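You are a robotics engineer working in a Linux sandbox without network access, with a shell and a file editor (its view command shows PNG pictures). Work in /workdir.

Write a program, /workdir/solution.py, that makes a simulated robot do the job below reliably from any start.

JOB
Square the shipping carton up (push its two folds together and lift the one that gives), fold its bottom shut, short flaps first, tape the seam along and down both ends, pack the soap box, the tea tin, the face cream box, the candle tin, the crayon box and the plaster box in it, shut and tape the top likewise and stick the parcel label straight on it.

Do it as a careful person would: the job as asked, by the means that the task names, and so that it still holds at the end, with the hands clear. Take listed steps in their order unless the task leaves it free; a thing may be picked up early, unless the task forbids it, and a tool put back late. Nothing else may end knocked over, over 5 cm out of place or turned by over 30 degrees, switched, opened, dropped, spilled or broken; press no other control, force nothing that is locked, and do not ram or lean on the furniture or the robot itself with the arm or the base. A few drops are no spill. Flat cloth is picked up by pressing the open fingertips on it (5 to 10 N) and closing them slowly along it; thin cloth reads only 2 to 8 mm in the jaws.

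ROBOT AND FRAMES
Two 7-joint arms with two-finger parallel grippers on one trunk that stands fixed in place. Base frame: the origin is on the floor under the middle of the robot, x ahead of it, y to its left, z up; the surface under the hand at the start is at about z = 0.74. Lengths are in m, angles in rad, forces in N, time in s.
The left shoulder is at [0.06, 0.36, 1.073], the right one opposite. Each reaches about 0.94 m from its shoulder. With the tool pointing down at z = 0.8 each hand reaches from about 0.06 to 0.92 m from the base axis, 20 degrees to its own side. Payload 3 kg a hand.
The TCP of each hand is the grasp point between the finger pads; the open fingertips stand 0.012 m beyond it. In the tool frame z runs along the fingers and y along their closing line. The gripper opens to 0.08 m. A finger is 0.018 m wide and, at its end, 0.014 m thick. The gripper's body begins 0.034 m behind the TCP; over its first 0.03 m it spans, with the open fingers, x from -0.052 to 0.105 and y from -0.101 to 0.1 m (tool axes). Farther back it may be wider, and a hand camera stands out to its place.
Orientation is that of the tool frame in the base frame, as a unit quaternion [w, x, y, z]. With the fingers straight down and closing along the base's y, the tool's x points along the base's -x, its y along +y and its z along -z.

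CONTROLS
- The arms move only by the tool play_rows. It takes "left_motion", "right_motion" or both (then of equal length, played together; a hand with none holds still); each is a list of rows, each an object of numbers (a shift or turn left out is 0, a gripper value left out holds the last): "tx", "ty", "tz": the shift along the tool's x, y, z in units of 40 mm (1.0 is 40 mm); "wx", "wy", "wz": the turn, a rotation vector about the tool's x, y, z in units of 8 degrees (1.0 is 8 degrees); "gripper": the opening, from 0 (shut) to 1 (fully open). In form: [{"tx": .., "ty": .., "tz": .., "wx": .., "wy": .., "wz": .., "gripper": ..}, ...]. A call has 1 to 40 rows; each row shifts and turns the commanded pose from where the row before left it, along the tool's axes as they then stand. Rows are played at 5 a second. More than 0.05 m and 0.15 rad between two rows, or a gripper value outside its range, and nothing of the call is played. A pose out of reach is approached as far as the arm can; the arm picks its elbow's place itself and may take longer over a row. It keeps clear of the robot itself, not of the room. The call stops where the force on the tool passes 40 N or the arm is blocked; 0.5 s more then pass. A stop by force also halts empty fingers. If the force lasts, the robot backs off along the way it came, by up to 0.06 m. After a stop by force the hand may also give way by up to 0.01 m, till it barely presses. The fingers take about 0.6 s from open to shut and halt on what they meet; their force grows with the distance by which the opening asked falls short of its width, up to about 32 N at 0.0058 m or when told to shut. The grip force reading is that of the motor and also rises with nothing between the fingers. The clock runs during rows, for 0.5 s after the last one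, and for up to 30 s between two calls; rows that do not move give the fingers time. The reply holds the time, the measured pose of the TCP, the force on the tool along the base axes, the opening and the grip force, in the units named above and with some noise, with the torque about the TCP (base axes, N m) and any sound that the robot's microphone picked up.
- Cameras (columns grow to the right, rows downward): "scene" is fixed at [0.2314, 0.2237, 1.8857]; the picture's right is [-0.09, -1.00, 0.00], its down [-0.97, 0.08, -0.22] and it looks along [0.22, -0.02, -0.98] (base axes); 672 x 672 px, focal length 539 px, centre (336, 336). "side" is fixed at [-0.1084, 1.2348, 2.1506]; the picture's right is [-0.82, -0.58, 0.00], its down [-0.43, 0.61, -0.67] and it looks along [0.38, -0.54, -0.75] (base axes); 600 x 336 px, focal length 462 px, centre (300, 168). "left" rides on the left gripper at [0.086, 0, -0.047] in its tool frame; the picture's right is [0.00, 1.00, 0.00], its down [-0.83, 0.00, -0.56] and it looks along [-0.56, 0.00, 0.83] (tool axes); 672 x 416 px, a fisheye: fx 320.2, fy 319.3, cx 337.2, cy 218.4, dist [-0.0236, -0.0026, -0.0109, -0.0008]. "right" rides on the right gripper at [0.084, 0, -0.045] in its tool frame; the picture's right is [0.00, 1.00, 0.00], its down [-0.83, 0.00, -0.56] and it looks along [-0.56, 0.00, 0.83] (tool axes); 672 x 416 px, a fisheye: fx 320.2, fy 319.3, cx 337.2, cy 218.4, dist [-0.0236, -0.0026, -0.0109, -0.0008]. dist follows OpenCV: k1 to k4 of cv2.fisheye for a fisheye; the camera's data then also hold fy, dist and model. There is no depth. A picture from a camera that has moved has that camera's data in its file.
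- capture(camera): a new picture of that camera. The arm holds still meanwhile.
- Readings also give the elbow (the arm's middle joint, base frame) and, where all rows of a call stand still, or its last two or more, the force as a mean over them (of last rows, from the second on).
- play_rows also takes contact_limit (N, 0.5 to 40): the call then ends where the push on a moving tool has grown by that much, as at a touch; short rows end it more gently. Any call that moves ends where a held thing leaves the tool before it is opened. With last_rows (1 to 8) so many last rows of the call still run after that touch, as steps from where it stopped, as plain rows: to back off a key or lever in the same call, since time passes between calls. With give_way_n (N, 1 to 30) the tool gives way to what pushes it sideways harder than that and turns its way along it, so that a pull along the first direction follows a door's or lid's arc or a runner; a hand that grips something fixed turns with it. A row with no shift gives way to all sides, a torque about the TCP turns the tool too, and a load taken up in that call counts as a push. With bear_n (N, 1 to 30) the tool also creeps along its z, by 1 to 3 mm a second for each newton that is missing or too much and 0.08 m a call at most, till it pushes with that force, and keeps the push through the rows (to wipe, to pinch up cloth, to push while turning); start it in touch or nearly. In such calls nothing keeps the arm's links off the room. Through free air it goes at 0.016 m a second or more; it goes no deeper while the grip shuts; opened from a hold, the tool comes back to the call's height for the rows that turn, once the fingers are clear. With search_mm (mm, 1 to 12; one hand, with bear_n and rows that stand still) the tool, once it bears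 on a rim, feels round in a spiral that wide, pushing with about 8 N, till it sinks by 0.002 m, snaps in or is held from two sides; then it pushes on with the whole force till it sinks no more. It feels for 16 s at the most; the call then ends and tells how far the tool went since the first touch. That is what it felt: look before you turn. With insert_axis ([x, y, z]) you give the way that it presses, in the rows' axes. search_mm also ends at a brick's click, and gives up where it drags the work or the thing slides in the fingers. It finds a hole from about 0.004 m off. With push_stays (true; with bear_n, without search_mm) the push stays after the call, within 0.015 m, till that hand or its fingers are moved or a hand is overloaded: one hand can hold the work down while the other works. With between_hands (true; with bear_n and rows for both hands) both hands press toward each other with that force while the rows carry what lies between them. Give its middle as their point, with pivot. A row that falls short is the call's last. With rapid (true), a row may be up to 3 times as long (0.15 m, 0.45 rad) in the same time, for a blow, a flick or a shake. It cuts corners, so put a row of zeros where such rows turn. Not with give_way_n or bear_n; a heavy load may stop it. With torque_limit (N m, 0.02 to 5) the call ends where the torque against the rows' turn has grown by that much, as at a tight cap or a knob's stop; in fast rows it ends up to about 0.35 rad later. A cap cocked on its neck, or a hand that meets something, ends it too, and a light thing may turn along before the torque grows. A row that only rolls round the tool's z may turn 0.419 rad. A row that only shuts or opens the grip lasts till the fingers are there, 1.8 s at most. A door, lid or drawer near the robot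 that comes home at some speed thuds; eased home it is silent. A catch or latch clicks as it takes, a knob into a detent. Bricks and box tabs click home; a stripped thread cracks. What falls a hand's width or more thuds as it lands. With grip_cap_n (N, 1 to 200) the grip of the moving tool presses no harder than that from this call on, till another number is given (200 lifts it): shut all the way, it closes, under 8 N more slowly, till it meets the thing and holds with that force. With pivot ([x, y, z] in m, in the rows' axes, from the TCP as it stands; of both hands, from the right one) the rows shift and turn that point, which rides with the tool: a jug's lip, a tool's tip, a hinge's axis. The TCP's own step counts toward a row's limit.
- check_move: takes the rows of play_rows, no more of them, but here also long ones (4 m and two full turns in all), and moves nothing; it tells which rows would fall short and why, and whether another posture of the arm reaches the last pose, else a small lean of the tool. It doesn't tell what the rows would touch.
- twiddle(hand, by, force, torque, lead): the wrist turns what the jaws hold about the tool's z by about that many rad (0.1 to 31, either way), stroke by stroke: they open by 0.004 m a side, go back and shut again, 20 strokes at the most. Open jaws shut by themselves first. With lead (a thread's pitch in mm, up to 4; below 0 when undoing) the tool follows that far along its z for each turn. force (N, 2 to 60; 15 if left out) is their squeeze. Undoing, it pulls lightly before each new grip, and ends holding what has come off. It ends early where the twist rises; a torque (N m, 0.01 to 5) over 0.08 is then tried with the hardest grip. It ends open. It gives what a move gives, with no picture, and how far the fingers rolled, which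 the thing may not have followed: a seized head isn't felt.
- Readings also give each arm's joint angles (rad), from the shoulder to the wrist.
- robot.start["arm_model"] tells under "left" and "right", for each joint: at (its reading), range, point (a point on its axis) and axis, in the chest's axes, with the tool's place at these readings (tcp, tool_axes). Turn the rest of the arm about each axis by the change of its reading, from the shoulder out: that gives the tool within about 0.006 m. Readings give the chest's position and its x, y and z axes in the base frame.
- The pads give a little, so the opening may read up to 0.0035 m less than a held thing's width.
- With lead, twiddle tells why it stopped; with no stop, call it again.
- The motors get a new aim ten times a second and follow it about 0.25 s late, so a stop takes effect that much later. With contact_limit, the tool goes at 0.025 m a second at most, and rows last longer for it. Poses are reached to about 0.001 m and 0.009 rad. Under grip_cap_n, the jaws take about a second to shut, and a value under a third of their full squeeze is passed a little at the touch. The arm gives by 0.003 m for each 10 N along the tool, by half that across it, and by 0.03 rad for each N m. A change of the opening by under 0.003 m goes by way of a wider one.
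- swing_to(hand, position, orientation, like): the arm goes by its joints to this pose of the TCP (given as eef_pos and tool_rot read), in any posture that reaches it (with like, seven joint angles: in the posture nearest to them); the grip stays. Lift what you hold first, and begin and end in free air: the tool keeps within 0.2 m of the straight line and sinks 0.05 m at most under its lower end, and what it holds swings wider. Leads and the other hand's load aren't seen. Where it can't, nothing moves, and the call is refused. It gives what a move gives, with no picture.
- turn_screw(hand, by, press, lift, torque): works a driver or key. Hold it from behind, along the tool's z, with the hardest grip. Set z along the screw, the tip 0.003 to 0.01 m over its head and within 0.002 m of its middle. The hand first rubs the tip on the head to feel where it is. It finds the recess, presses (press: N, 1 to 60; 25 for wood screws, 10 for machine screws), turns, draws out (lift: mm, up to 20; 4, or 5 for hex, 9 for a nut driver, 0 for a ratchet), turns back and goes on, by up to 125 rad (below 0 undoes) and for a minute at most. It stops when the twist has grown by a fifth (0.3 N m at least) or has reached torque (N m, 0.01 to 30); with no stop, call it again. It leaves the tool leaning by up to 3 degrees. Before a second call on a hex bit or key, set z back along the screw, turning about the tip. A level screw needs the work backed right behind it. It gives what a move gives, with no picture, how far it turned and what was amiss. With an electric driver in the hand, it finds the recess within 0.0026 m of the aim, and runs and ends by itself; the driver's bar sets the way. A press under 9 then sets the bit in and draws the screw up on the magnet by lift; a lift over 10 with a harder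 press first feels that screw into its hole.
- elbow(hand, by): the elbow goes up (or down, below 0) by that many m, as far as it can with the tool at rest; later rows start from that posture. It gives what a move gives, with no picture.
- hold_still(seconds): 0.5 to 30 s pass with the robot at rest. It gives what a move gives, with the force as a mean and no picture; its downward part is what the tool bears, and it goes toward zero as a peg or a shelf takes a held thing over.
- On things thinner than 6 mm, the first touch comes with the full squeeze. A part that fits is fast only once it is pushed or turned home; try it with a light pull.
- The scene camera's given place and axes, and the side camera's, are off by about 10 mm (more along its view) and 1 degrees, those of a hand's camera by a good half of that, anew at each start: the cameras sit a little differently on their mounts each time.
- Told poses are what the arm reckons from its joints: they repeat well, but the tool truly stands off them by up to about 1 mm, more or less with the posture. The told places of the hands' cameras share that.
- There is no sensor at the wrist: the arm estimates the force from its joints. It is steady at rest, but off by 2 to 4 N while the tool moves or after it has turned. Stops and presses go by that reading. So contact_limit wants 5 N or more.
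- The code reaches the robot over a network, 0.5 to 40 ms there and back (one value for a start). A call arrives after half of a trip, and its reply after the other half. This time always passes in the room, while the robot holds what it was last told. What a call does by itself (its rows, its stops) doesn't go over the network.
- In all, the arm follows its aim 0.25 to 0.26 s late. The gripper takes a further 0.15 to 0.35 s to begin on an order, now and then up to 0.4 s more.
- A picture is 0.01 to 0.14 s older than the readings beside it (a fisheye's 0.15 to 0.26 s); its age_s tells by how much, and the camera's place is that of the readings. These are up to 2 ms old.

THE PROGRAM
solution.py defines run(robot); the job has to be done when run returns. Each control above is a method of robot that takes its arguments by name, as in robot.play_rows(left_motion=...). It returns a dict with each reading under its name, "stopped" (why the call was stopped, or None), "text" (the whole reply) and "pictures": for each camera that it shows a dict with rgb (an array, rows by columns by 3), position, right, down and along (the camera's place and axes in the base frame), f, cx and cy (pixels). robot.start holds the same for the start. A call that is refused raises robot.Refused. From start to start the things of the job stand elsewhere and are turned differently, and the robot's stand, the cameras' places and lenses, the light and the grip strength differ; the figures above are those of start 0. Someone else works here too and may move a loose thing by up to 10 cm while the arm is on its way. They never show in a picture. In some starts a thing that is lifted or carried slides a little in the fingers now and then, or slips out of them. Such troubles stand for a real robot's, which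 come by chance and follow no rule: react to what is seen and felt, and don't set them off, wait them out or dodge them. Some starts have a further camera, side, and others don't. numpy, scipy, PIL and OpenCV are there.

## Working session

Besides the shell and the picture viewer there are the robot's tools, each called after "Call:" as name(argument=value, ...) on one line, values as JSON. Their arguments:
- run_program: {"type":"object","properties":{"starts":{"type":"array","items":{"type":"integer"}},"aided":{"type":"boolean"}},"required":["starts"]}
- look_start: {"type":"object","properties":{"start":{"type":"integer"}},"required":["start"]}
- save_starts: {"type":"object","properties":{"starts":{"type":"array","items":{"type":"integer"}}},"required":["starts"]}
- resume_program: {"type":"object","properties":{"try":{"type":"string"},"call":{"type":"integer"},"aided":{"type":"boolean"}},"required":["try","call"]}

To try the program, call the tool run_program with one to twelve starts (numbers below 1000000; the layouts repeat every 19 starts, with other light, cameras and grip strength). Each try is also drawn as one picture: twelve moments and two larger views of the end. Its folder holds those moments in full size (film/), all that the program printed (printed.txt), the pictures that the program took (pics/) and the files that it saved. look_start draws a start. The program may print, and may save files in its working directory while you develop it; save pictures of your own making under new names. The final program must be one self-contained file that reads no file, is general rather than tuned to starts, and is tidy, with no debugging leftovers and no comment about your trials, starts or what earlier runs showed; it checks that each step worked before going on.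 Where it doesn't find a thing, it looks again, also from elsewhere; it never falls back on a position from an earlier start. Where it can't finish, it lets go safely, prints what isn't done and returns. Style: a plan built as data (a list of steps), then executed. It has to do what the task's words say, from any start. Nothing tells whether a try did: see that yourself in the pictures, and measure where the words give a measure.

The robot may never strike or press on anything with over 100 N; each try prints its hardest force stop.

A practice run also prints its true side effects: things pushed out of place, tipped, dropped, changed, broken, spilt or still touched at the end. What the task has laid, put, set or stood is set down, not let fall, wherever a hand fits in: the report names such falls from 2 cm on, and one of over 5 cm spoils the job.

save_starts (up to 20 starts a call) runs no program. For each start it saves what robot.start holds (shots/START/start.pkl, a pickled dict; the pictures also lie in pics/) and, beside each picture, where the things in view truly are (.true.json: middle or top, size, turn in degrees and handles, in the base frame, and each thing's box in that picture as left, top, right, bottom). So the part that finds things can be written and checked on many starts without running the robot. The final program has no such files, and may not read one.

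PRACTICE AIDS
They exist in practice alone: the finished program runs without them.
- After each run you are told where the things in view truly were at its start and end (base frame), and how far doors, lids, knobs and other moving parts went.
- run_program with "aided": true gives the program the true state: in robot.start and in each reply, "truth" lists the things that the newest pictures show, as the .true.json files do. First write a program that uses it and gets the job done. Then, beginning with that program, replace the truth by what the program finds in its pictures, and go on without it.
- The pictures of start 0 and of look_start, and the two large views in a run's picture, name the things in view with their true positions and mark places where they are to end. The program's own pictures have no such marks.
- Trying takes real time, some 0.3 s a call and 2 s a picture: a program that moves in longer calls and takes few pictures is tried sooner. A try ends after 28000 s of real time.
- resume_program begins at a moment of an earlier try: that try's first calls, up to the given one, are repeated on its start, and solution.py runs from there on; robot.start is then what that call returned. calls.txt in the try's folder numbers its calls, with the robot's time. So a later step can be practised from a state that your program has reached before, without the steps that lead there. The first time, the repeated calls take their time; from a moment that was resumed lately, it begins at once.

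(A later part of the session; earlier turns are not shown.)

```bash
cd /workdir; cat src/b_arm.py
```

```text
# ---------------------------------------------------------------------------- motion

TIP, FINGER_WIDTH, FINGER, OPEN = 0.012, 0.018, 0.014, 0.08
DOWN = axes(-Z, -X)
NO_BALLS = np.zeros((0, 4))
ROW_TIME, TOP_SPEED, TOP_SPIN = 0.2, 0.24, 42
GIVE = 0.00035  # how far an arm yields to each newton


def other(hand):
    return HANDS[hand == "left"]


def own_side(hand):
    return 1 if hand == "left" else -1


def beads(a, b, radius):
    """Balls (x, y, z, radius) in a row; the robot and its load are modelled by these."""
    count = int(norm(np.subtract(a, b)) / radius * 1.2) + 2
    return [(*centre, radius) for centre in np.linspace(a, b, count)]


def placed(frame, balls):
    return np.column_stack([apply(frame, balls[:, :3]), balls[:, 3]])


def clearance(balls, boxes):
    return np.min([(box.distance(balls[..., :3]) - balls[..., 3]).min(-1) for box in boxes], axis=0)


def spacing(one, two):
    a, b = one[..., :, None, :], two[..., None, :, :]
    return (norm(a[..., :3] - b[..., :3], axis=-1) - a[..., 3] - b[..., 3]).min((-1, -2))


def hand_balls(opening=OPEN):
    fingers = [(0, side * (opening / 2 + y), z, radius) for side in (-1, 1)
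               for y, z, radius in ((0.007, 0.002, 0.011), (0.016, -0.02, 0.013))]
    return np.array(fingers + beads((0, -0.08, -0.056), (0, 0.08, -0.056), 0.024)
                    + beads((0, -0.075, -0.08), (0, 0.075, -0.08), 0.031)
                    + [(-0.034, 0, -0.064, 0.024), (0.089, 0, -0.057, 0.017), (0.052, 0, -0.082, 0.014)])


def steps(start, path, speed=TOP_SPEED, spin=TOP_SPIN):
    """The poses, one for each row, that lead from start through the path."""
    return [between(a, b, share) for a, b in zip([start, *path], path)
            for share in np.linspace(0, 1, row_count(a, b, speed, spin) + 1)[1:]]


def row_count(a, b, speed, spin):
    distance, angle = apart(a, b)
    return max(1, math.ceil(max(distance / speed, angle / spin) / ROW_TIME - 1e-6))


def by_hand(*paths):
    """For each hand that has a pose or a path, a list of poses."""
    return {hand: list(np.reshape(path, (-1, 4, 4))) for hand, path in zip(HANDS, paths) if path is not None}


def in_step(*series):
    """The series made equally long: a shorter one waits at its end."""
    times = np.arange(max(map(len, series)))
    return [each[np.minimum(times, len(each) - 1)] for each in series]


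class Arm:
    """A model of one arm, to foresee its joints.  Joints come as arrays of n postures by 7."""

    JOINTS = ((0, 0, 0), (0, 0, -90), (0, 0.316, 90), (0.0825, 0, 90),
              (-0.0825, 0.384, -90), (0, 0, 90), (0.088, 0, 90), (0, 0.207, 0))
    EASY = vec(-0.5, 0, 2.2, 0, 1.2)
    LINKS = (beads((0, 0, -0.3), (0, 0, -0.05), 0.07),
             beads((0, 0, -0.07), (0, 0, 0.07), 0.06) + beads((0, -0.07, 0.03), (0, -0.16, 0), 0.06),
             beads((0, 0, -0.14), (0, 0, -0.07), 0.06) + beads((0.03, 0.03, -0.04), (0.08, 0.05, 0), 0.056),
             beads((0, 0, -0.06), (0, 0, 0.06), 0.056) + beads((-0.04, 0.04, 0.03), (-0.0825, 0.1, 0), 0.056),
             beads((0, 0, -0.28), (0, 0, -0.21), 0.056) + beads((0, 0.06, -0.17), (0, 0.085, -0.05), 0.032)
             + beads((0, 0.04, 0), (0, 0.075, 0), 0.058),
             beads((0, 0, -0.01), (0, 0, 0.015), 0.048) + beads((0.088, 0.04, 0), (0.088, -0.015, 0), 0.045),
             beads((0, 0, 0.03), (0, 0, 0.075), 0.043) + beads((0.03, 0.03, 0.082), (0.05, 0.05, 0.082), 0.024))
    AT_SHOULDER = len(LINKS[0]) + 4

    def __init__(self, hand, model, chest):
        self.mirror = m = 1 if hand == "right" else -1
        self.signs = vec(m, 1, m, -1, m, -1, m)
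        self.zeros = vec(0, 0, 0, 0, 0, 4, m, 4 - m) * math.pi / 4
        self.low, self.high = np.transpose(model["range"])
        self.shoulder = vec(*chest) + model["point"][0]
        self.offsets = [turn(X, twist) @ shift(a, 0, d) for a, d, twist in self.JOINTS]
        self.shape = np.concatenate([link * (vec(1, 1, m, 1) if k % 2 else vec(1, m, 1, 1))
                                     for k, link in enumerate(self.LINKS)])
        self.owner = [k for k, link in enumerate(self.LINKS) for _ in link]

    def frames(self, joints):
        angles = np.pad(joints * self.signs, ((0, 0), (0, 1))) + self.zeros
        spins = np.tile(np.eye(4), angles.shape + (1, 1))
        spins[..., 0, 0] = spins[..., 1, 1] = np.cos(angles)
        spins[..., 1, 0], spins[..., 0, 1] = np.sin(angles), -np.sin(angles)
        frame = pose(self.shoulder)
        for k, offset in enumerate(self.offsets):
            spins[:, k] = frame = frame @ offset @ spins[:, k]
        return spins

    def balls(self, joints, carried=NO_BALLS):
        """The links, and with them what is carried in the tool's frame."""
        shape = np.concatenate([self.shape, carried])
        frames = self.frames(joints)[:, self.owner + [7] * len(carried)]
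        centres = np.einsum("nkij,kj->nki", frames[..., :3, :3], shape[:, :3]) + frames[..., :3, 3]
        return np.concatenate([centres, np.broadcast_to(shape[:, 3:], centres.shape[:2] + (1,))], -1)

    def margin(self, joints):
        return np.minimum(joints - self.low, self.high - joints).min(-1)

    def follow(self, joints, path):
        """The joints along a path, when they move as little as they can, and the worst miss."""
        trail, miss = [], np.zeros(len(joints))
        for goal in path:
            for _ in range(3):
                frames = self.frames(joints)
                tool, spin = frames[:, 7], frames[:, :7, :3, 2] * self.signs[:, None]
                twist = goal[:3, :3] @ tool[:, :3, :3].transpose(0, 2, 1)
                twist = (twist - twist.transpose(0, 2, 1))[:, (2, 0, 1), (1, 2, 0)] / 2
                error = np.concatenate([goal[:3, 3] - tool[:, :3, 3], twist], 1)
                rates = np.concatenate([np.cross(spin, tool[:, None, :3, 3] - frames[:, :7, :3, 3]), spin], 2)
                for _ in range(2):
                    damped = rates.transpose(0, 2, 1) @ rates + 1e-4 * np.eye(6)
                    change = (rates @ np.linalg.solve(damped, error[..., None]))[..., 0]
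                    rates[(joints + change < self.low) | (joints + change > self.high)] = 0
                change /= np.maximum(1, np.abs(change).max(1, keepdims=True) / 0.4)
                joints = np.clip(joints + change, self.low, self.high)
            miss = np.maximum(miss, norm(error, axis=1))
            trail.append(joints)
        return np.array(trail), miss

    def postures(self, tool):
        """Postures all round the elbow's circle that put the tool at this pose."""
        m, z = self.mirror, tool[:3, 2]
        q7 = np.linspace(self.low[6], self.high[6], 400)
        x6 = -np.cos(q7)[:, None] * tool[:3, 0] + np.sin(m * q7)[:, None] * tool[:3, 1]
        wrist = tool[:3, 3] - 0.207 * z - 0.088 * x6 - self.shoulder
        span, way = norm(wrist, axis=1), unit(wrist)
        upper, fore = math.hypot(0.316, 0.0825), math.hypot(0.384, 0.0825)
        found = []
        with np.errstate(invalid="ignore"):
            at_wrist, at_shoulder = (np.arccos((a * a + span ** 2 - b * b) / (2 * a * span)) + math.asin(0.0825 / a)
                                     for a, b in ((fore, upper), (upper, fore)))
            aside, ahead = (way * x6).sum(1), way @ z
            for flip in (1, -1):
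                q6 = np.arctan2(aside, ahead) + flip * np.arccos(np.cos(at_wrist) / np.hypot(aside, ahead))
                z5 = np.cos(q6)[:, None] * z + np.sin(q6)[:, None] * x6
                z4, z6 = unit(np.cross(way, z5)), np.cross(x6, z)
                z3 = np.cos(at_shoulder)[:, None] * way - np.sin(at_shoulder)[:, None] * np.cross(z4, way)
                q5 = np.arctan2((np.cross(z4, z6) * z5).sum(1), (z4 * z6).sum(1))
                for lean in (1, -1):
                    q1 = np.arctan2(lean * z3[:, 1], lean * z3[:, 0])
                    z2 = np.column_stack([-np.sin(q1), np.cos(q1), 0 * q1])
                    q3 = np.arctan2((np.cross(z2, z4) * z3).sum(1), (z2 * z4).sum(1))
                    found.append(np.column_stack([m * q1, lean * np.arccos(z3[:, 2]), m * q3,
                                                  at_wrist + at_shoulder, m * q5, q6, q7]))
            found = np.concatenate(found)
            return found[(self.margin(found) > 0) & (np.abs(found[:, 2]) < 1.6)]


# How a hand gets somewhere: rows, swings to postures, more rows; the joints foreseen on the way
# and at each pose of the path that follows.
Way = namedtuple("Way", "strain before swings after trail work path", defaults=[None] * 6)


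class Rig:
    """Moves the hands through poses given in the base frame."""

    def __init__(self, robot):
        self.robot, self.reply = robot, robot.start
        self.arms = {h: Arm(h, robot.start["arm_model"][h], robot.start["chest position"]) for h in HANDS}
        self.aim = {hand: self.tool(hand) for hand in HANDS}
        self.load = {hand: NO_BALLS for hand in HANDS}
        self.room = furniture(shift(0.2, 0.66, TABLE))  # at its tightest, till it has been seen
        self.heard = []

    def tool(self, hand):
        w, x, y, z = self.reply[hand + "_tool_rot"]
        return pose(self.reply[hand + "_eef_pos"], Rotation.from_quat([x, y, z, w]).as_matrix())

    def joints(self, hand):
        return np.array([self.reply[hand + "_joint angles"]])

    def force(self, hand):
        return vec(*self.reply[hand + "_force"])

    def torque(self, hand):
        return vec(*self.reply[hand + "_torque"])

    def opening(self, hand):
        return self.reply[hand + "_opening"]

    def boxes(self, but=()):
        return [box for name, boxes in self.room.items() if name not in but for box in boxes]

    def carried(self, hand):
        return np.concatenate([hand_balls(self.opening(hand)), self.load[hand]])

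    def body(self, hand, joints=None):
        return self.arms[hand].balls(self.joints(hand) if joints is None else joints, self.carried(hand))

    def note(self, reply):
        self.reply = reply
        for text in reply["text"].splitlines():
            if text.startswith("heard:"):
                self.heard += text[6:].replace(",", " ").split()

    def wait(self, seconds=0.5):
        self.note(self.robot.hold_still(seconds=seconds))

    def jaws(self, hand, opening):
        self.note(self.robot.play_rows(**{hand + "_motion": [{"gripper": min(opening / OPEN, 1)}]}))
        return self.opening(hand)

    def play(self, poses, jaws=None, **options):
        """Plays a row for each pose.  False if it ended at a touch that was asked for."""
        count = max(map(len, poses.values()))
        for first in range(0, count, 40):
            motions = {}
            for hand, path in poses.items():
                rows = motions[hand + "_motion"] = []
                for k in range(first, min(first + 40, count)):
                    goal = path[min(k, len(path) - 1)]
                    step, self.aim[hand] = inv(self.aim[hand]) @ goal, goal
                    values = np.r_[step[:3, 3] / 0.04, Rotation.from_matrix(step[:3, :3]).as_rotvec(True) / 8]
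                    rows.append(dict(zip(("tx", "ty", "tz", "wx", "wy", "wz"), values.tolist())))
                    if jaws and hand in jaws:
                        rows[-1]["gripper"] = min(jaws[hand] / OPEN, 1)
            self.note(self.robot.play_rows(**motions, **options))
            short = any(apart(self.tool(hand), self.aim[hand])[0] > 0.025 for hand in poses)
            if self.reply["stopped"] or short:
                self.aim.update({hand: self.tool(hand) for hand in poses})
                if "contact_limit" in options:
                    return False
                raise Trouble(self.reply["stopped"]) if self.reply["stopped"] else FellShort("an arm fell short")
        return True

    def go(self, left=None, right=None, speed=TOP_SPEED, spin=TOP_SPIN, jaws=None, **options):
        """Moves straight from pose to pose; two hands keep in step."""
        paths = by_hand(left, right)
        poses = {hand: [self.aim[hand]] for hand in paths}
        for k in range(max(map(len, paths.values()))):
            legs = {hand: (poses[hand][-1], path[min(k, len(path) - 1)]) for hand, path in paths.items()}
            count = max(row_count(a, b, speed, spin) for a, b in legs.values())
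            for hand, (a, b) in legs.items():
                poses[hand] += [between(a, b, (n + 1) / count) for n in range(count)]
        return self.play({hand: path[1:] for hand, path in poses.items()}, jaws, **options)

    def rise(self, *hands, by=0.06, **options):
        self.go(**{hand: shift(z=by) @ self.aim[hand] for hand in hands}, **options)

    def retreat(self, **paths):
        """Backs off along a path, as far as the arm can follow it."""
        with suppress(FellShort):
            self.go(**paths)

    def bear(self, hand, onto, force):
        """Lowers the hand onto a level face, till it presses with about this force."""
        self.go(**{hand: lifted(onto, 0.004)}, speed=0.08)
        wanted = self.force(hand)[2] + force
        self.go(**{hand: lifted(onto, -0.002)}, speed=0.018)
        for _ in range(3):
            missing = wanted - self.force(hand)[2]
            if missing > 2:
                self.rise(hand, by=-min(GIVE * missing, 0.004), speed=0.012)

    def reach(self, left=None, right=None, jaws=None):
        """Brings the hands through free air to where their paths begin, in postures that suit the paths."""
        paths = by_hand(left, right)
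        for _ in range(3):
            with suppress(FellShort):
                self.travel(self.ways(paths), jaws)
            for _ in range(2):
                if all(apart(self.tool(hand), path[0])[0] < 0.006 for hand, path in paths.items()):
                    return
                self.wait()
            self.aim.update({hand: self.tool(hand) for hand in paths})
        raise FellShort("an arm does not get to its work")

    def ways(self, paths):
        """A way for each hand; the first is planned anew if it leaves the second no room."""
        ways = {}
        for hand in [*paths, *paths][:2 * len(paths) - 1]:
            if hand not in ways or ways[other(hand)].strain > 0.1:
                work = ways[other(hand)].work if ways else None if len(paths) == 2 else self.joints(other(hand))
                ways[hand] = self.way(hand, paths[hand], len(paths) == 1, work)
        for hand, way in ways.items():
            if way.strain > 0.6:
                raise Trouble(f"the {hand} arm finds no clear way")
        return ways

    def travel(self, ways, jaws):
        """Both hands go together if they keep clear of each other so, else one after the other."""
        groups = [tuple(ways)]
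        if len(ways) == 2:
            one, two = (self.body(hand, ways[hand].trail) for hand in HANDS)
            together = spacing(*in_step(one, two))
            if together.min() < min(0.03, *together[[0, -1]]) - 0.005 or any(way.swings for way in ways.values()):
                left_first = min(spacing(one, two[0]).min(), spacing(one[-1], two).min())
                right_first = min(spacing(one[0], two).min(), spacing(one, two[-1]).min())
                groups = [("left",), ("right",)][::1 if left_first > right_first else -1]
                if max(left_first, right_first) < min(0.005, *together[[0, -1]]) - 0.002:
                    for hand, in groups:
                        self.travel(self.ways({hand: ways[hand].path}), jaws)
                    return
        for group in groups:
            if any(ways[hand].before for hand in group):
                self.play({hand: ways[hand].before for hand in group}, jaws)
            for hand in group:
                for posture in ways[hand].swings:
                    self.swing(hand, posture)
                if ways[hand].after:
                    self.play({hand: ways[hand].after}, jaws)

    def swing(self, hand, posture, splits=2):
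        """Goes to a posture by the joints, in parts if it is too far for one swing."""
        goal = self.arms[hand].frames(posture[None])[0, 7]
        x, y, z, w = Rotation.from_matrix(goal[:3, :3]).as_quat().tolist()
        try:
            self.note(self.robot.swing_to(hand=hand, position=goal[:3, 3].tolist(), orientation=[w, x, y, z],
                                          like=posture.tolist()))
        except self.robot.Refused as refusal:
            if not splits:
                raise Trouble(str(refusal)) from refusal
            self.swing(hand, (self.joints(hand)[0] + posture) / 2, splits - 1)
            self.swing(hand, posture, splits - 1)
        self.aim[hand] = self.tool(hand) if self.reply["stopped"] else goal
        if self.reply["stopped"]:
            raise Trouble(self.reply["stopped"])

    def strain(self, hand, trail, miss):
        """For each of n trails: 0 if it is followed well clear of the joints' ends and of the room."""
        arm = self.arms[hand]
        links = arm.balls(trail.reshape(-1, 7))[:, Arm.AT_SHOULDER:]
        room, carton = (clearance(links, boxes).reshape(trail.shape[:2]).min(0)
                        for boxes in (self.boxes(but=("carton",)), self.room.get("carton") or self.room["table"]))
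        return (50 * np.maximum(miss - 0.002, 0) + np.maximum(0.1 - arm.margin(trail).min(0), 0)
                + 10 * np.maximum(0.02 - room, 0) + 8 * np.clip(0.015 - carton, 0, 0.03))

    def easiest(self, hand, paths, costs=None):
        """Of several paths, which may have costs of their own, the one that suits the arm best."""
        arm, best = self.arms[hand], (np.inf, None)
        costs = np.add(costs or 0, [apart(self.aim[hand], path[0])[1] / 3000 for path in paths])
        for k in np.argsort(costs):
            ends = arm.postures(paths[k][0]) if costs[k] < best[0] else []
            if len(ends):
                trails = arm.follow(ends[::len(ends) // 20 + 1], steps(paths[k][0], paths[k]))
                best = min(best, (costs[k] + self.strain(hand, *trails).min(), k))
        if best[1] is None:
            raise Trouble(f"the {hand} arm does not reach")
        return paths[best[1]]

    def crowding(self, hand, trail, alone, every=1, room=0.025):
        """0 for each trail on which the arm keeps clear of the room, and of an arm that stays."""
        balls = self.body(hand, trail.reshape(-1, 7)).reshape(*trail.shape[:-1], -1, 4)
        links = len(self.arms[hand].shape)
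        gaps = [clearance(balls[..., part, :][..., ::every, :], self.boxes())
                for part in (slice(Arm.AT_SHOULDER, links), slice(links, None))]
        if alone:
            gaps.append(spacing(balls[..., ::2 * every - 1, :], self.body(other(hand))[0, ::2 * every - 1]))
        return 10 * sum(np.maximum(np.minimum(room, gap[[0, -1]].min(0)) - 0.003 - gap.min(0), 0) for gap in gaps)

    def jostling(self, hand, work, other_work):
        """0 if, at work, each arm's links keep clear of the other arm and its hand."""
        if other_work is None:
            return 0
        one, two = in_step(self.body(hand, work), self.body(other(hand), other_work))
        links = len(self.arms[hand].shape)
        gap = spacing(one[:, :links], two).min()
        if len(other_work) > 1:
            gap = min(gap, spacing(one, two[:, :links]).min())
        return min(10 * max(0.02 - gap, 0), 0.4)

    def way(self, hand, path, alone, other_work):
        """The plainest way to the path's beginning that leaves the arm fit for the path."""
        marks = np.cumsum([len(steps(a, [b])) for a, b in zip([path[0], *path], path)])
        best, rows = Way(np.inf), steps(path[0], path)
        for enough, ways in ((0.03, self.ways_by_rows), (0.08, self.ways_by_swings)):
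            for batch in ways(hand, rows, alone):
                for way in batch:
                    if way.strain < best.strain - 0.01:
                        work = way.work[marks - 1]
                        strain = (way.strain + self.crowding(hand, way.trail, alone)
                                  + self.jostling(hand, work, other_work))
                        if strain < best.strain - 0.01:
                            best = way._replace(strain=strain, work=work, path=path)
                if best.strain < enough:
                    return best
            if best.strain < 0.08:
                return best
        if best.work is None:
            raise Trouble(f"the {hand} arm does not reach")
        return best

    def ways_by_rows(self, hand, work, alone):
        start = self.aim[hand]
        for route in self.routes(start, work[0]):
            rows = steps(start, route)
            gaps = clearance(np.array([placed(row, self.carried(hand)) for row in [start, *rows]]), self.boxes())
            if gaps.min() > min(0.025, *gaps[[0, -1]]) - 0.03:
                trail, miss = self.arms[hand].follow(self.joints(hand), [start] + rows + work)
                there = trail[:len(rows) + 1, 0]
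                strain = self.strain(hand, trail[len(rows) // 3:], miss)[0] + max(abs(there[-1, 2]) - 1.2, 0)
                yield [Way(strain, rows, [], [], there, trail[len(there):, 0])]

    def ways_by_swings(self, hand, work, alone):
        """Straight swings first, then those by way of an easy posture, then by way of scattered ones."""
        arm, start, now = self.arms[hand], self.aim[hand], self.joints(hand)
        scatter = np.random.default_rng(0)
        for lift, tidy, spread in (*itertools.product((0.04, 0.1, 0.17), (0, 0.6), [0]), (0, 0.3, 0),
                                   (0.06, 0.4, 0.5), (0.14, 0.4, 0.6)):
            up, down = steps(start, [lifted(start, lift)]), steps(lifted(work[0], lift), work[:1])
            ends = arm.postures(lifted(work[0], lift))
            rising, miss = arm.follow(now, up)
            if not len(ends) or lift and miss[0] > 0.004:
                continue
            ends = ends[::len(ends) // 50 + 1]
            trail, miss = arm.follow(ends, down + work)
            strains = (self.strain(hand, trail, miss) + 0.02 + (tidy + spread) / 40
                       + 0.02 * np.abs(trail[..., 2]).max(0) + 0.004 * norm(ends - now, axis=1))
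            chosen = np.repeat(np.argsort(strains)[:24], 8 if spread else 1)
            middles = (rising[-1] + ends[chosen]) / 2 + scatter.normal(0, spread, (len(chosen), 7))
            middles[:, 1:6] += tidy * (Arm.EASY - middles[:, 1:6])
            middles = np.clip(middles, arm.low + 0.03, arm.high - 0.03)
            swings = np.concatenate([np.linspace(rising[-1], middles, 9), np.linspace(middles, ends[chosen], 9)[1:]])
            strains = np.maximum(strains[chosen], self.strain(hand, swings[3:], 0) + 0.03)
            wide = self.crowding(hand, swings, alone, every=2, room=0.06)
            yield [Way(strains[k] + wide[k] / 10, up, [middles[k], ends[chosen[k]]][not tidy:], down,
                       np.concatenate([now, rising[:, 0], swings[:, k], trail[:len(down), chosen[k]]]),
                       trail[len(down):, chosen[k]]) for k in np.argsort(strains + wide)[:24]]

    @staticmethod
    def routes(start, goal):
        """Straight, then ever higher, then drawn in toward the robot; turning either way round."""
        spin = Rotation.from_matrix(goal[:3, :3] @ start[:3, :3].T).as_rotvec(True)[2]
        rounds = [0, -math.copysign(360, spin)][:1 + (abs(spin) > 50)]
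        top = max(start[2, 3], goal[2, 3])
        for rise, draw in ((None, 0), (0, 0), (0.07, 0), (0.14, 0), (0.04, 0.12), (0.22, 0)):
            a, b = (end if rise is None else shift(z=top + rise - end[2, 3]) @ end for end in (start, goal))
            for extra in rounds:
                middle = [between(a, b, share) for share in (1 / 3, 2 / 3)]
                middle = [pose(m[:3, 3] - draw * X, turn(Z, extra * (k + 1) / 3)[:3, :3] @ m[:3, :3])
                          for k, m in enumerate(middle) if extra or draw]
                route = [start, a, *middle, b, goal]
                yield [to for at, to in zip(route, route[1:]) if not np.allclose(at, to)] or [goal]
```

```bash
cd /workdir; cat src/c_view.py src/d_find.py
```

```text
# ---------------------------------------------------------------------------- sight

# Colours as log(red / green) and log(blue / green), less the same for the table's wood.
COLOURS = {"wood": (0, 0), "grey": (-0.23, 0.37), "yellow": (-0.05, -0.62), "green": (-0.9, -0.03),
           "pink": (0.15, 0.48), "purple": (0.1, 0.95), "orange": (0.3, -0.5), "blue": (-0.7, 0.75)}


class View:
    """One picture of a hand's fisheye camera."""

    def __init__(self, picture, hand, robot_balls):
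        self.hand, self.lens = hand, picture
        self.told = self.frame = pose(picture["position"]) @ axes(vec(*picture["along"]), vec(*picture["right"]))
        self.centre, self.focal = vec(picture["cx"], picture["cy"]), vec(picture["f"], picture["fy"])
        self.light = np.log(picture["rgb"].astype("f4") + 8)
        rows, columns = self.light.shape[:2]
        pixels = np.stack(np.meshgrid(np.arange(2, columns, 4), np.arange(2, rows, 4)), -1)
        rays, clear = self.rays(pixels), norm(pixels - self.centre, axis=-1) < 330
        for ball in robot_balls:
            way = ball[:3] - self.eye
            if norm(way) > ball[3] + 0.02:
                clear &= rays @ way < math.sqrt(way @ way - ball[3] ** 2)
        clear[[0, -1]] = False
        self.clear = cv2.resize(clear.astype("f4"), (columns, rows), interpolation=cv2.INTER_NEAREST)
        smooth = cv2.GaussianBlur(self.light, (0, 0), 0.9)
        self.slopes = [cv2.Sobel(smooth, -1, 1 - k, k) / 8 for k in (0, 1)]
        self.masks = {}

    @property
    def eye(self):
        return self.frame[:3, 3]

    def correct(self, mount, wood):
        """Allows for how the camera sits on its mount, and sorts the pixels by colour."""
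        self.frame = self.told @ mount
        light = cv2.GaussianBlur(self.light, (0, 0), 0.8) - wood
        tint, shade = light[..., ::2] - light[..., 1:2], light.mean(-1)
        nearest = np.argmin([((tint - colour) ** 2).sum(-1) for colour in COLOURS.values()], axis=0)
        masks = {name: nearest == k for k, name in enumerate(COLOURS)}
        sample = (self.clear > 0) & (masks["wood"] | (masks["wood"].mean() < 0.03))
        shade -= np.median(shade[sample])
        masks["white"], masks["dark"] = masks["grey"] & (shade > 0.15), masks["grey"] & (shade <= 0.15)
        self.masks = {name: mask.astype("f4") for name, mask in masks.items()}
        return self

    def bent(self, angle):
        return 1 + sum(k * angle ** (2 * n + 2) for n, k in enumerate(self.lens["dist"]))

    def pixels(self, points):
        local = (points - self.eye) @ self.frame[:3, :3]
        aside = norm(local[..., :2], axis=-1, keepdims=True) + 1e-12
        angle = np.minimum(np.arctan2(aside, local[..., 2:]), 1.4)
        return self.centre + self.focal * local[..., :2] / aside * angle * self.bent(angle)

    def rays(self, pixels):
        aside = (pixels - self.centre) / self.focal + 1e-9
        angle = seen = norm(aside, axis=-1, keepdims=True)
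        for _ in range(6):
            angle = np.minimum(seen / self.bent(angle), 1.4)
        return np.concatenate([aside / seen * np.sin(angle), np.cos(angle)], -1) @ self.frame[:3, :3].T

    def sees(self, points, solids=()):
        seen = sample(self.clear, self.pixels(points)) > 0.9
        for solid in solids:
            seen &= ~solid.hides(self.eye, points)
        return seen

    def edge(self, pixels, normals):
        """From 0 to 1, how clearly an edge with the row's normal runs through each pixel."""
        right, down = (sample(slope, pixels) for slope in self.slopes)
        a, b = normals.T[:, :, None, None]
        step = np.maximum(norm(a * right + b * down, axis=-1) - 2 * norm(b * right - a * down, axis=-1), 0)
        return step / (step + 0.04)

    def across(self, pieces):
        """Where the pieces of an edge lie in the picture, and their normals there."""
        ends = self.pixels(pieces)
        return ends.mean(1), unit(ends[:, 1] - ends[:, 0])[:, ::-1] * (-1, 1)

    def along(self, pieces):
        """How clearly an edge runs along each piece, within a pixel."""
        if not len(pieces):
            return []
        pixels, normals = self.across(pieces)
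        return self.edge(pixels[:, None] + normals[:, None] * [[-1], [0], [1]], normals).max(1)


def sample(image, pixels):
    grid = np.float32(pixels if pixels.ndim == 3 else pixels[None])
    return cv2.remap(image, grid, None, cv2.INTER_LINEAR).reshape(pixels.shape[:-1] + image.shape[2:])


def oblong(x0, y0, x1, y1, z=0.0):
    return np.array([(x0, y0, z), (x1, y0, z), (x1, y1, z), (x0, y1, z)], float)


def disc(centre, radius):
    return centre + radius * np.array([(cos(a), sin(a), 0) for a in range(0, 360, 10)])


def line(a, b, step=0.005):
    """A straight edge, cut into short pieces."""
    points = np.linspace(a, b, math.ceil(norm(np.subtract(a, b)) / step - 1e-6) + 1)
    return np.stack([points[:-1], points[1:]], 1)


def outline(corners, step=0.005):
    return np.concatenate([line(a, b, step) for a, b in zip(corners, np.roll(corners, -1, 0))])


def fit(views, model, values, spans, rounds=(1, 0.35, 0.12, 0.04)):
    """Lays a model's edges on the pictures' edges; returns the values and how well they lie.

    model(*values) gives the pieces of its edges and the solids that may hide them.
    """
    values, spans = vec(*values), vec(*spans)
    ticks = np.linspace(-1, 1, {1: 41, 2: 21, 3: 13, 4: 7}[len(values)])
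    grid, middle, quality = np.array(list(itertools.product(ticks, repeat=len(values)))), 60, 0.0
    for share in rounds:
        pieces, solids = model(*values)
        nudged = [model(*(values + nudge))[0].mean(1) for nudge in np.diag(spans * share / 100)]
        score, count = np.zeros(len(grid)), 0
        for view in views:
            seen = view.sees(pieces.mean(1), solids)
            if not seen.any():
                continue
            pixels, normals = view.pixels(pieces[seen].mean(1)), view.across(pieces[seen])[1]
            rates = np.array([100 * ((view.pixels(n[seen]) - pixels) * normals).sum(1) for n in nudged])
            reach = np.abs(rates).sum(0) + 1e-6
            offsets = reach[:, None, None] * np.linspace(-1, 1, 2 * middle + 1)[:, None]
            edges = view.edge(pixels[:, None] + normals[:, None] * offsets, normals)
            edges = maximum_filter1d(edges, 2 * (middle // len(ticks) // 2) + 1, axis=1)
            index = np.rint(middle * (1 + grid @ rates / reach)).astype(int)
            score += edges[np.arange(len(edges)), index].sum(1)
            count += len(edges)
        if count:
            values, quality = values + grid[score.argmax()] * spans * share, score.max() / count
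    return values, quality


def quality_of(fitted):
    return fitted[1]


def fit_frame(views, frame, pieces, solids=(), reach=0.012, angle=5):
    """fit for a rigid thing that may have slid and turned on the table."""
    def model(x, y, yaw):
        placed = level(x, y, frame[2, 3], yaw)
        return apply(placed, pieces), [Box(placed @ s.frame, -s.half, s.half) for s in solids]

    (x, y, yaw), quality = fit(views, model, (*frame[:2, 3], yaw_of(frame)), (reach, reach, angle))
    return level(x, y, frame[2, 3], yaw), quality


class TopView:
    """The pictures laid onto a level plane."""

    def __init__(self, views, z, low=(0.1, -0.75), high=(1.1, 0.85), cell=0.004):
        self.views, self.z, self.cell = views, z, cell
        self.xs, self.ys = (np.arange(a, b, cell) for a, b in zip(low, high))
        self.points = np.stack(np.broadcast_arrays(self.xs, self.ys[:, None], z), -1)
        self.pixels = [view.pixels(self.points) for view in views]
        self.weights = [(sample(view.clear, pixels) > 0.9) / norm(self.points - view.eye, axis=-1) ** 6
                        for view, pixels in zip(views, self.pixels)]

    def blend(self, layers):
        return np.float32(sum(w * layer for w, layer in zip(self.weights, layers)) / (sum(self.weights) + 1e-9))

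    def colour(self, name):
        return self.blend(sample(view.masks[name], pixels) for view, pixels in zip(self.views, self.pixels))

    def strokes(self):
        """The edges, as the cosine and sine of twice their normals' angle."""
        layers = []
        for view, pixels in zip(self.views, self.pixels):
            shade = cv2.GaussianBlur(sample(view.light.mean(-1), pixels), (0, 0), 0.7)
            slope = (cv2.Sobel(shade, -1, 1, 0) + 1j * cv2.Sobel(shade, -1, 0, 1)) / 8
            layers.append(slope ** 2 / (np.abs(slope) ** 2 + 0.02 ** 2))
        parts = [self.blend(part(layer) for layer in layers) for part in (np.real, np.imag)]
        return [part - cv2.GaussianBlur(part, (0, 0), 5) for part in parts]

    def search(self, layers, kernels, yaws):
        """The frame at which kernels(yaw) agree best with the layers, and how well."""
        best = (None, -np.inf)
        for yaw in yaws:
            score = sum(cv2.filter2D(layer, -1, kernel, borderType=cv2.BORDER_CONSTANT)
                        for layer, kernel in zip(layers, kernels(yaw)))
            row, column = np.unravel_index(score.argmax(), score.shape)
            if score[row, column] > best[1]:
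                best = level(self.xs[column], self.ys[row], self.z, yaw), score[row, column]
        return best

    def find_patches(self, patches, yaws):
        """Searches for a pattern of (colour, weight, polygon); it scores each colour's share."""
        size = int(max(norm(shape[:, :2], axis=1).max() for _, _, shape in patches) / self.cell) + 2
        names = sorted({name for name, _, _ in patches})

        def kernels(yaw):
            drawn = {name: np.zeros((2 * size + 1,) * 2, "f4") for name in names}
            for name, weight, shape in patches:
                corners = np.int32(16 * (apply(turn(Z, yaw), shape)[:, :2] / self.cell + size))
                patch = cv2.fillPoly(np.zeros_like(drawn[name]), [corners], 1, shift=4)
                drawn[name] += weight * patch / patch.sum()
            return drawn.values()

        return self.search([self.colour(name) for name in names], kernels, yaws)

    def find_edges(self, pieces, yaws):
        size = int(norm(pieces[..., :2], axis=-1).max() / self.cell) + 3

        def kernels(yaw):
            turned = apply(turn(Z, yaw), pieces)
            columns, rows = np.rint(turned.mean(1)[:, :2] / self.cell + size).astype(int).T
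            along = unit(turned[:, 1] - turned[:, 0])
            drawn = np.zeros((2 * size + 1,) * 2, "c8")
            drawn[rows, columns] = -(along[:, 0] + 1j * along[:, 1]) ** 2 / len(pieces)
            return [cv2.GaussianBlur(part.copy(), (0, 0), 0.6) for part in (drawn.real, drawn.imag)]

        return self.search(self.strokes(), kernels, yaws)


def wood_colour(views):
    light = np.concatenate([view.light[view.clear > 0][::7] for view in views])
    warmth = light[:, 0] - light[:, 2]
    return np.median(light[warmth > np.percentile(warmth, 85) - 0.2], axis=0)


def camera_mounts(views):
    """How each hand's camera sits off its told place: rays to the same spot have to meet."""
    top, spots = TopView(views, TABLE + 0.04, (0.2, -0.65), (1.05, 0.8), 0.0012), []
    for view, pixels in zip(views, top.pixels):
        shade = cv2.normalize(np.exp(view.light.mean(-1) / 2), None, 0, 255, cv2.NORM_MINMAX)
        clear = sample(cv2.erode(view.clear, np.ones((13, 13))), pixels)
        keys, looks = cv2.SIFT_create(1500, contrastThreshold=0.02).detectAndCompute(
            np.uint8(sample(shade, pixels)), np.uint8(clear))
        points = sample(np.float32(top.points), np.array([key.pt for key in keys]) - 0.25)
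        spots.append((unit(points - view.eye) @ view.frame[:3, :3], looks))
    pairs = np.unique([(i, j, *spots[i][0][best.queryIdx], *spots[j][0][best.trainIdx])
                       for i, j in itertools.combinations(range(len(views)), 2)
                       for best, second in cv2.BFMatcher().knnMatch(spots[i][1], spots[j][1], k=2)
                       if best.distance < 0.72 * second.distance], axis=0)

    def mounts(values):
        return {hand: pose(v[:3], Rotation.from_rotvec(v[3:]).as_matrix())
                for hand, v in zip(HANDS, values.reshape(2, 6))}

    def meeting(values, pairs):
        """By how many pixels each pair of rays miss each other, and at what height."""
        mount = mounts(values)
        frames = np.array([view.told @ mount[view.hand] for view in views])
        one, two = frames[pairs[:, :2].astype(int).T]
        a = np.einsum("nij,nj->ni", one[:, :3, :3], pairs[:, 2:5])
        b = np.einsum("nij,nj->ni", two[:, :3, :3], pairs[:, 5:])
        base, normal = two[:, :3, 3] - one[:, :3, 3], np.cross(a, b)
        far_a, far_b = ((np.cross(base, ray) * normal).sum(1) / (normal ** 2).sum(1) for ray in (b, a))
        miss = views[0].focal[0] * (base * unit(normal)).sum(1) / np.hypot(far_a, far_b)
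        return miss, one[:, 2, 3] + far_a * a[:, 2]

    values, usual = np.zeros(12), np.tile([0.006] * 3 + [0.008] * 3, 2)
    miss, height = meeting(values, pairs)
    pairs = pairs[(np.abs(miss) < 20) & (height > TABLE - 0.06) & (height < TABLE + 0.3)]
    if len(pairs) < 60:
        raise Trouble("the pictures show too little to set the hands' cameras by")
    for leeway in (4, 1, 0.4):
        values = least_squares(lambda v: np.r_[meeting(v, pairs)[0], 0.4 * v / usual], values,
                               loss="cauchy", f_scale=leeway, x_scale=usual).x
    return mounts(values)


def around(frame, reach):
    return {"low": frame[:2, 3] - reach, "high": frame[:2, 3] + reach}


def table_area(table):
    return {"low": apply(table, (-0.03, -TABLE_WIDTH, 0))[:2], "high": apply(table, (TABLE_DEPTH, 0.02, 0))[:2]}


def find_table(top):
    """The frame at the table's near left corner."""
    wood = top.colour("wood")

    def rise(profile):
        return np.convolve(profile, [1] * 8 + [-1] * 8, "same")

    ahead = rise(wood[np.abs(top.ys) < 0.4].mean(0))[top.xs < 0.6]
    aside = rise(wood[:, np.abs(top.xs - 0.6) < 0.15].mean(1))
    sides = np.interp(top.ys - TABLE_WIDTH, top.ys, aside) - aside
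    return shift(top.xs[ahead.argmax()], top.ys[np.where(top.ys > 0.35, sides, 0).argmax()], TABLE)


def find_tray(views, items):
    middle = pose(np.mean([place[:3, 3] for place in items], axis=0))
    inner, outer = oblong(-0.16, -0.095, 0.16, 0.095), oblong(-0.18, -0.115, 0.18, 0.115)
    frame, _ = TopView(views, TRAY_FLOOR, **around(middle, 0.22)).find_patches(
        [("wood", -3, inner), ("wood", 2, outer), ("grey", 0.5, inner), *((item.colour, 4, inner) for item in ITEMS)],
        range(0, 180, 4))
    return frame


def find_leaflet(top):
    """The middle of the leaflet's foot, with x pointing under it."""
    frame, score = top.find_patches([("grey", 1, oblong(0, -0.21, 0.02, 0.21)),
                                     ("white", 0.5, oblong(0, -0.21, 0.15, 0.21)),
                                     ("wood", 1, oblong(-0.02, -0.21, 0, 0.21))], range(-30, 31, 2))
    return frame if score > 1.5 else None


GUN_EDGES = np.concatenate([outline(disc(ROLL, ROLL_RADIUS)), outline(disc(ROLL, CORE_RADIUS)),
                            *(line((-0.06, y, z), (0.055, y, z), 0.003)
                              for y in (-0.011, 0.011) for z in (-0.017, 0.017)),
                            line((-0.06, -0.011, 0.017), (-0.06, 0.011, 0.017), 0.002)])
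GUN_SOLIDS = [Box(pose(), (-0.06, -0.011, -0.017), (0.06, 0.011, 0.017)),
              Box(pose(ROLL), (-0.04, -0.04, -0.048), (0.04, 0.04, 0))]


def find_gun(views, **area):
    top = TopView(views, GUN_HEIGHT + 0.02, **area)
    frame, score = top.find_patches([("blue", 1, disc(ROLL, CORE_RADIUS)), ("orange", 2, disc(ROLL, ROLL_RADIUS)),
                                     ("orange", -1, disc(ROLL, CORE_RADIUS)),
                                     ("blue", 1, oblong(-0.06, -0.011, 0.06, 0.011))], range(0, 360, 4))
    if score < 1.6:
        return None
    frame[2, 3] = GUN_HEIGHT
    return fit_frame(views, frame, GUN_EDGES, GUN_SOLIDS)[0]


def find_label(views, z=FEEDER_TOP, **area):
    """The label's middle, with x along it and pointing away from the robot."""
    a, b = LABEL_LENGTH / 2, LABEL_WIDTH / 2
    paper = oblong(-a, -b, a, b)
    frame, score = TopView(views, z, **area).find_patches(
        [("white", 2, paper), ("white", -1.7, oblong(-a - 0.014, -b - 0.014, a + 0.014, b + 0.014))],
        range(-90, 90, 6))
    return fit_frame(views, frame, outline(paper, 0.003), reach=0.008)[0] if score > 0.45 else None


def flat_edges():
    """The flat carton from above, in the frame of the long wall that lies on the table."""
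    left, joint, right = -LENGTH / 2, WIDTH - LENGTH / 2, WIDTH + LENGTH / 2
    pieces = []
    for flaps, a, b, z in ((SHORT, left, joint, 0.007), (LONG, joint, right, FLAT_TOP)):
        crease = HEIGHT / 2 + flaps.height
        edge = crease + flaps.length
        pieces += [line((a, y, z), (b, y, FLAT_TOP)) for y in (-edge, -crease, crease, edge)]
        pieces += [line((a, -edge, z), (a, edge, z)), line((b, -edge, FLAT_TOP), (b, edge, FLAT_TOP))]
    return np.concatenate(pieces)


def find_flat(views, **area):
    frame = TopView(views, TABLE + 0.011, cell=0.003, **area).find_edges(flat_edges(), range(0, 360, 2))[0]
    frame[2, 3] = TABLE
    frame, quality = fit_frame(views, frame, flat_edges(), reach=0.008, angle=2.5)
    return frame if quality > 0.2 else None


def flap_edges(panel, step, crease, end):
    """A flap's two sides and, if asked for, its crease and its free end."""
    frame, half, length = panel
    faces = [oblong(-half, 0, half, length, z) for z in ((-CARD / 2, CARD / 2) if step < 0.02 else (0,))]
    return np.concatenate([apply(frame @ turn(X, 90), line(corners[k - 1], corners[k], step))
                           for corners in faces for k, shows in enumerate((True, crease, True, end)) if shows])


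def carton_edges(carton, step):
    """The flaps' outlines and the walls' corners; a crease shows only once it is bent."""
    panels = list(carton.panels())
    flaps = zip(panels[1::3] + panels[2::3], [*carton.upper, *carton.lower], [carton.taped] * 4 + [False] * 4)
    return np.concatenate([flap_edges(panel, step, abs(angle) > 15, not taped) for panel, angle, taped in flaps]
                          + [apply(frame, line((x, 0, 0), (x, 0, length), step))
                             for frame, half, length in panels[::3] for x in (-half, half)])


def fit_carton(views, carton, spans, step, rounds):
    def moved(x, y, yaw, skew=carton.skew):
        frame = pose(carton.frame[:3, 3] + (x, y, 0), turn(Z, yaw)[:3, :3] @ carton.frame[:3, :3])
        return carton._replace(frame=frame, skew=skew)

    def model(*values):
        return carton_edges(moved(*values), step), moved(*values).boxes()

    values, quality = fit(views, model, (0, 0, 0, carton.skew)[:len(spans)], spans, rounds)
    return moved(*values), quality


def fit_flaps(views, carton):
    """The angle of each upper flap at which most of its outline shows."""
    upper = list(carton.upper)

    def support(k, angle):
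        trial = carton._replace(upper=upper[:k] + [angle] + upper[k + 1:])
        pieces = flap_edges(list(trial.panels())[3 * k + 1], 0.008, False, angle < 88 or not carton.taped)
        edges = np.concatenate([view.along(pieces[view.sees(pieces.mean(1), trial.boxes())]) for view in views])
        return (edges.sum() + 4) / (len(edges) + 20) - min(abs(angle - carton.upper[k]) / 200, 0.17)

    for k in (2, 3, 0, 1):
        if k < 2 and min(upper[2:]) > 70:
            return carton._replace(upper=(90,) * 4)
        upper[k] = max(range(-70, 91, 2), key=lambda angle: support(k, angle))
    return carton._replace(upper=upper, taped=False)


def search_carton(views, guess):
    """The carton within 0.12 m of the guess, and how well it fits."""
    offsets = itertools.product(sweep(-0.1, 0.1, 0.05), repeat=2)
    rough = [fit_carton(views, guess._replace(frame=shift(*by) @ guess.frame), (0.03, 0.03, 12), 0.025, (1,))
             for by in offsets]
    carton, _ = max((fit_carton(views, start, (0.012, 0.012, 4, 8), 0.012, (1, 0.4))
                     for start, _ in sorted(rough, key=quality_of)[-3:]), key=quality_of)
    if carton.frame[2, 2] > 0.5:
        carton = fit_flaps(views, carton)
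    return fit_carton(views, carton, (0.004, 0.004, 1.5, 2), 0.008, (1, 0.35, 0.12))


def find_carton(views, *guesses):
    return max((None, 0.33), *(search_carton(views, guess) for guess in guesses), key=quality_of)[0]


def tape_contrast(views, carton, x, z, outward):
    """How much yellower a spot of the carton's middle line is, on both sides of it, than the card."""
    points = apply(carton.frame, [(x, y, z) for y in (-0.006, 0.006, -0.065, -0.055, 0.055, 0.065)])
    facing = {view: unit(view.eye - points[0]) @ carton.frame[:3, :3] @ outward * view.sees(points).all()
              for view in views}
    view = max(views, key=facing.get)
    yellow = sample(cv2.blur(view.light[..., 0] - view.light[..., 2], (3, 3)), view.pixels(points))
    return min(yellow[:2]) - np.median(yellow[2:])


def untaped(views, carton):
    """The names of the parts of the upper seam where no tape is seen."""
    end = LENGTH / 2 + CARD
    parts = {"seam": [(x, CARD / 2, Z) for x in sweep(-0.11, 0.11, 0.02)],
             "near end": [(-end, z, -X) for z in sweep(-0.01, -0.026, 0.004)],
             "far end": [(end, z, X) for z in sweep(-0.01, -0.026, 0.004)]}
    return [name for name, spots in parts.items()
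            if sum(tape_contrast(views, carton, *spot) < 0.15 for spot in spots) > 1]


def handle_share(view):
    """How much of the picture the held gun's blue or shaded handle fills; less, once it has slid."""
    shaded = cv2.blur(view.light, (5, 5)).max(-1) < math.log(20)
    return np.maximum(view.masks["blue"], shaded)[:, 80:-80].mean()


def item_edges(item):
    a, b, height = vec(*item.size) * (0.5, 0.5, 1)
    foot = disc(vec(0, 0, 0), a) if item.round else oblong(-a, -b, a, b)
    uprights = [line(corner, corner + height * Z) for corner in foot if not item.round]
    return np.concatenate([outline(foot), outline(foot + height * Z), *uprights])


def fit_item(item, views, place, reach=0.01):
    corner = vec(*item.size[:2], 0) * (0.4 if item.round else 0.5)
    return fit_frame(views, place, item_edges(item), [Box(pose(), -corner, corner + item.size[2] * Z)], reach, 10)


def find_item(item, views, **area):
    """The middle of the item's foot: the patch of its colour that its edges fit best."""
    length, width, height = item.size
    top = TopView(views, TRAY_FLOOR + height / 2, cell=0.002, **area)
    mask = cv2.morphologyEx(np.uint8(top.colour(item.colour) > 0.5), cv2.MORPH_CLOSE, np.ones((3, 3)))
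    fits = [(None, 0.4)]
    for contour in cv2.findContours(mask, cv2.RETR_EXTERNAL, cv2.CHAIN_APPROX_SIMPLE)[0]:
        hull = cv2.moments(cv2.convexHull(contour))
        if 0.45 < hull["m00"] * top.cell ** 2 / (length * width) < 3.5:
            x, y = area["low"] + vec(hull["m10"], hull["m01"]) / hull["m00"] * top.cell
            for yaw in [0] if item.round else range(0, 90 if length == width else 180, 18):
                fits.append(fit_item(item, views, level(x, y, TRAY_FLOOR, yaw)))
    return max(fits, key=quality_of)[0]


def share_inside(item, views, carton):
    """How much of the item's colour shows inside the carton, as a share of the item's top."""
    top = TopView(views, FLOOR + item.size[2], cell=0.002, **around(carton.frame, 0.16))
    inside = (np.abs(apply(inv(carton.frame), top.points)[..., :2]) < (LENGTH / 2, WIDTH / 2)).all(-1)
    return top.colour(item.colour)[inside].sum() * top.cell ** 2 / (item.size[0] * item.size[1])
```

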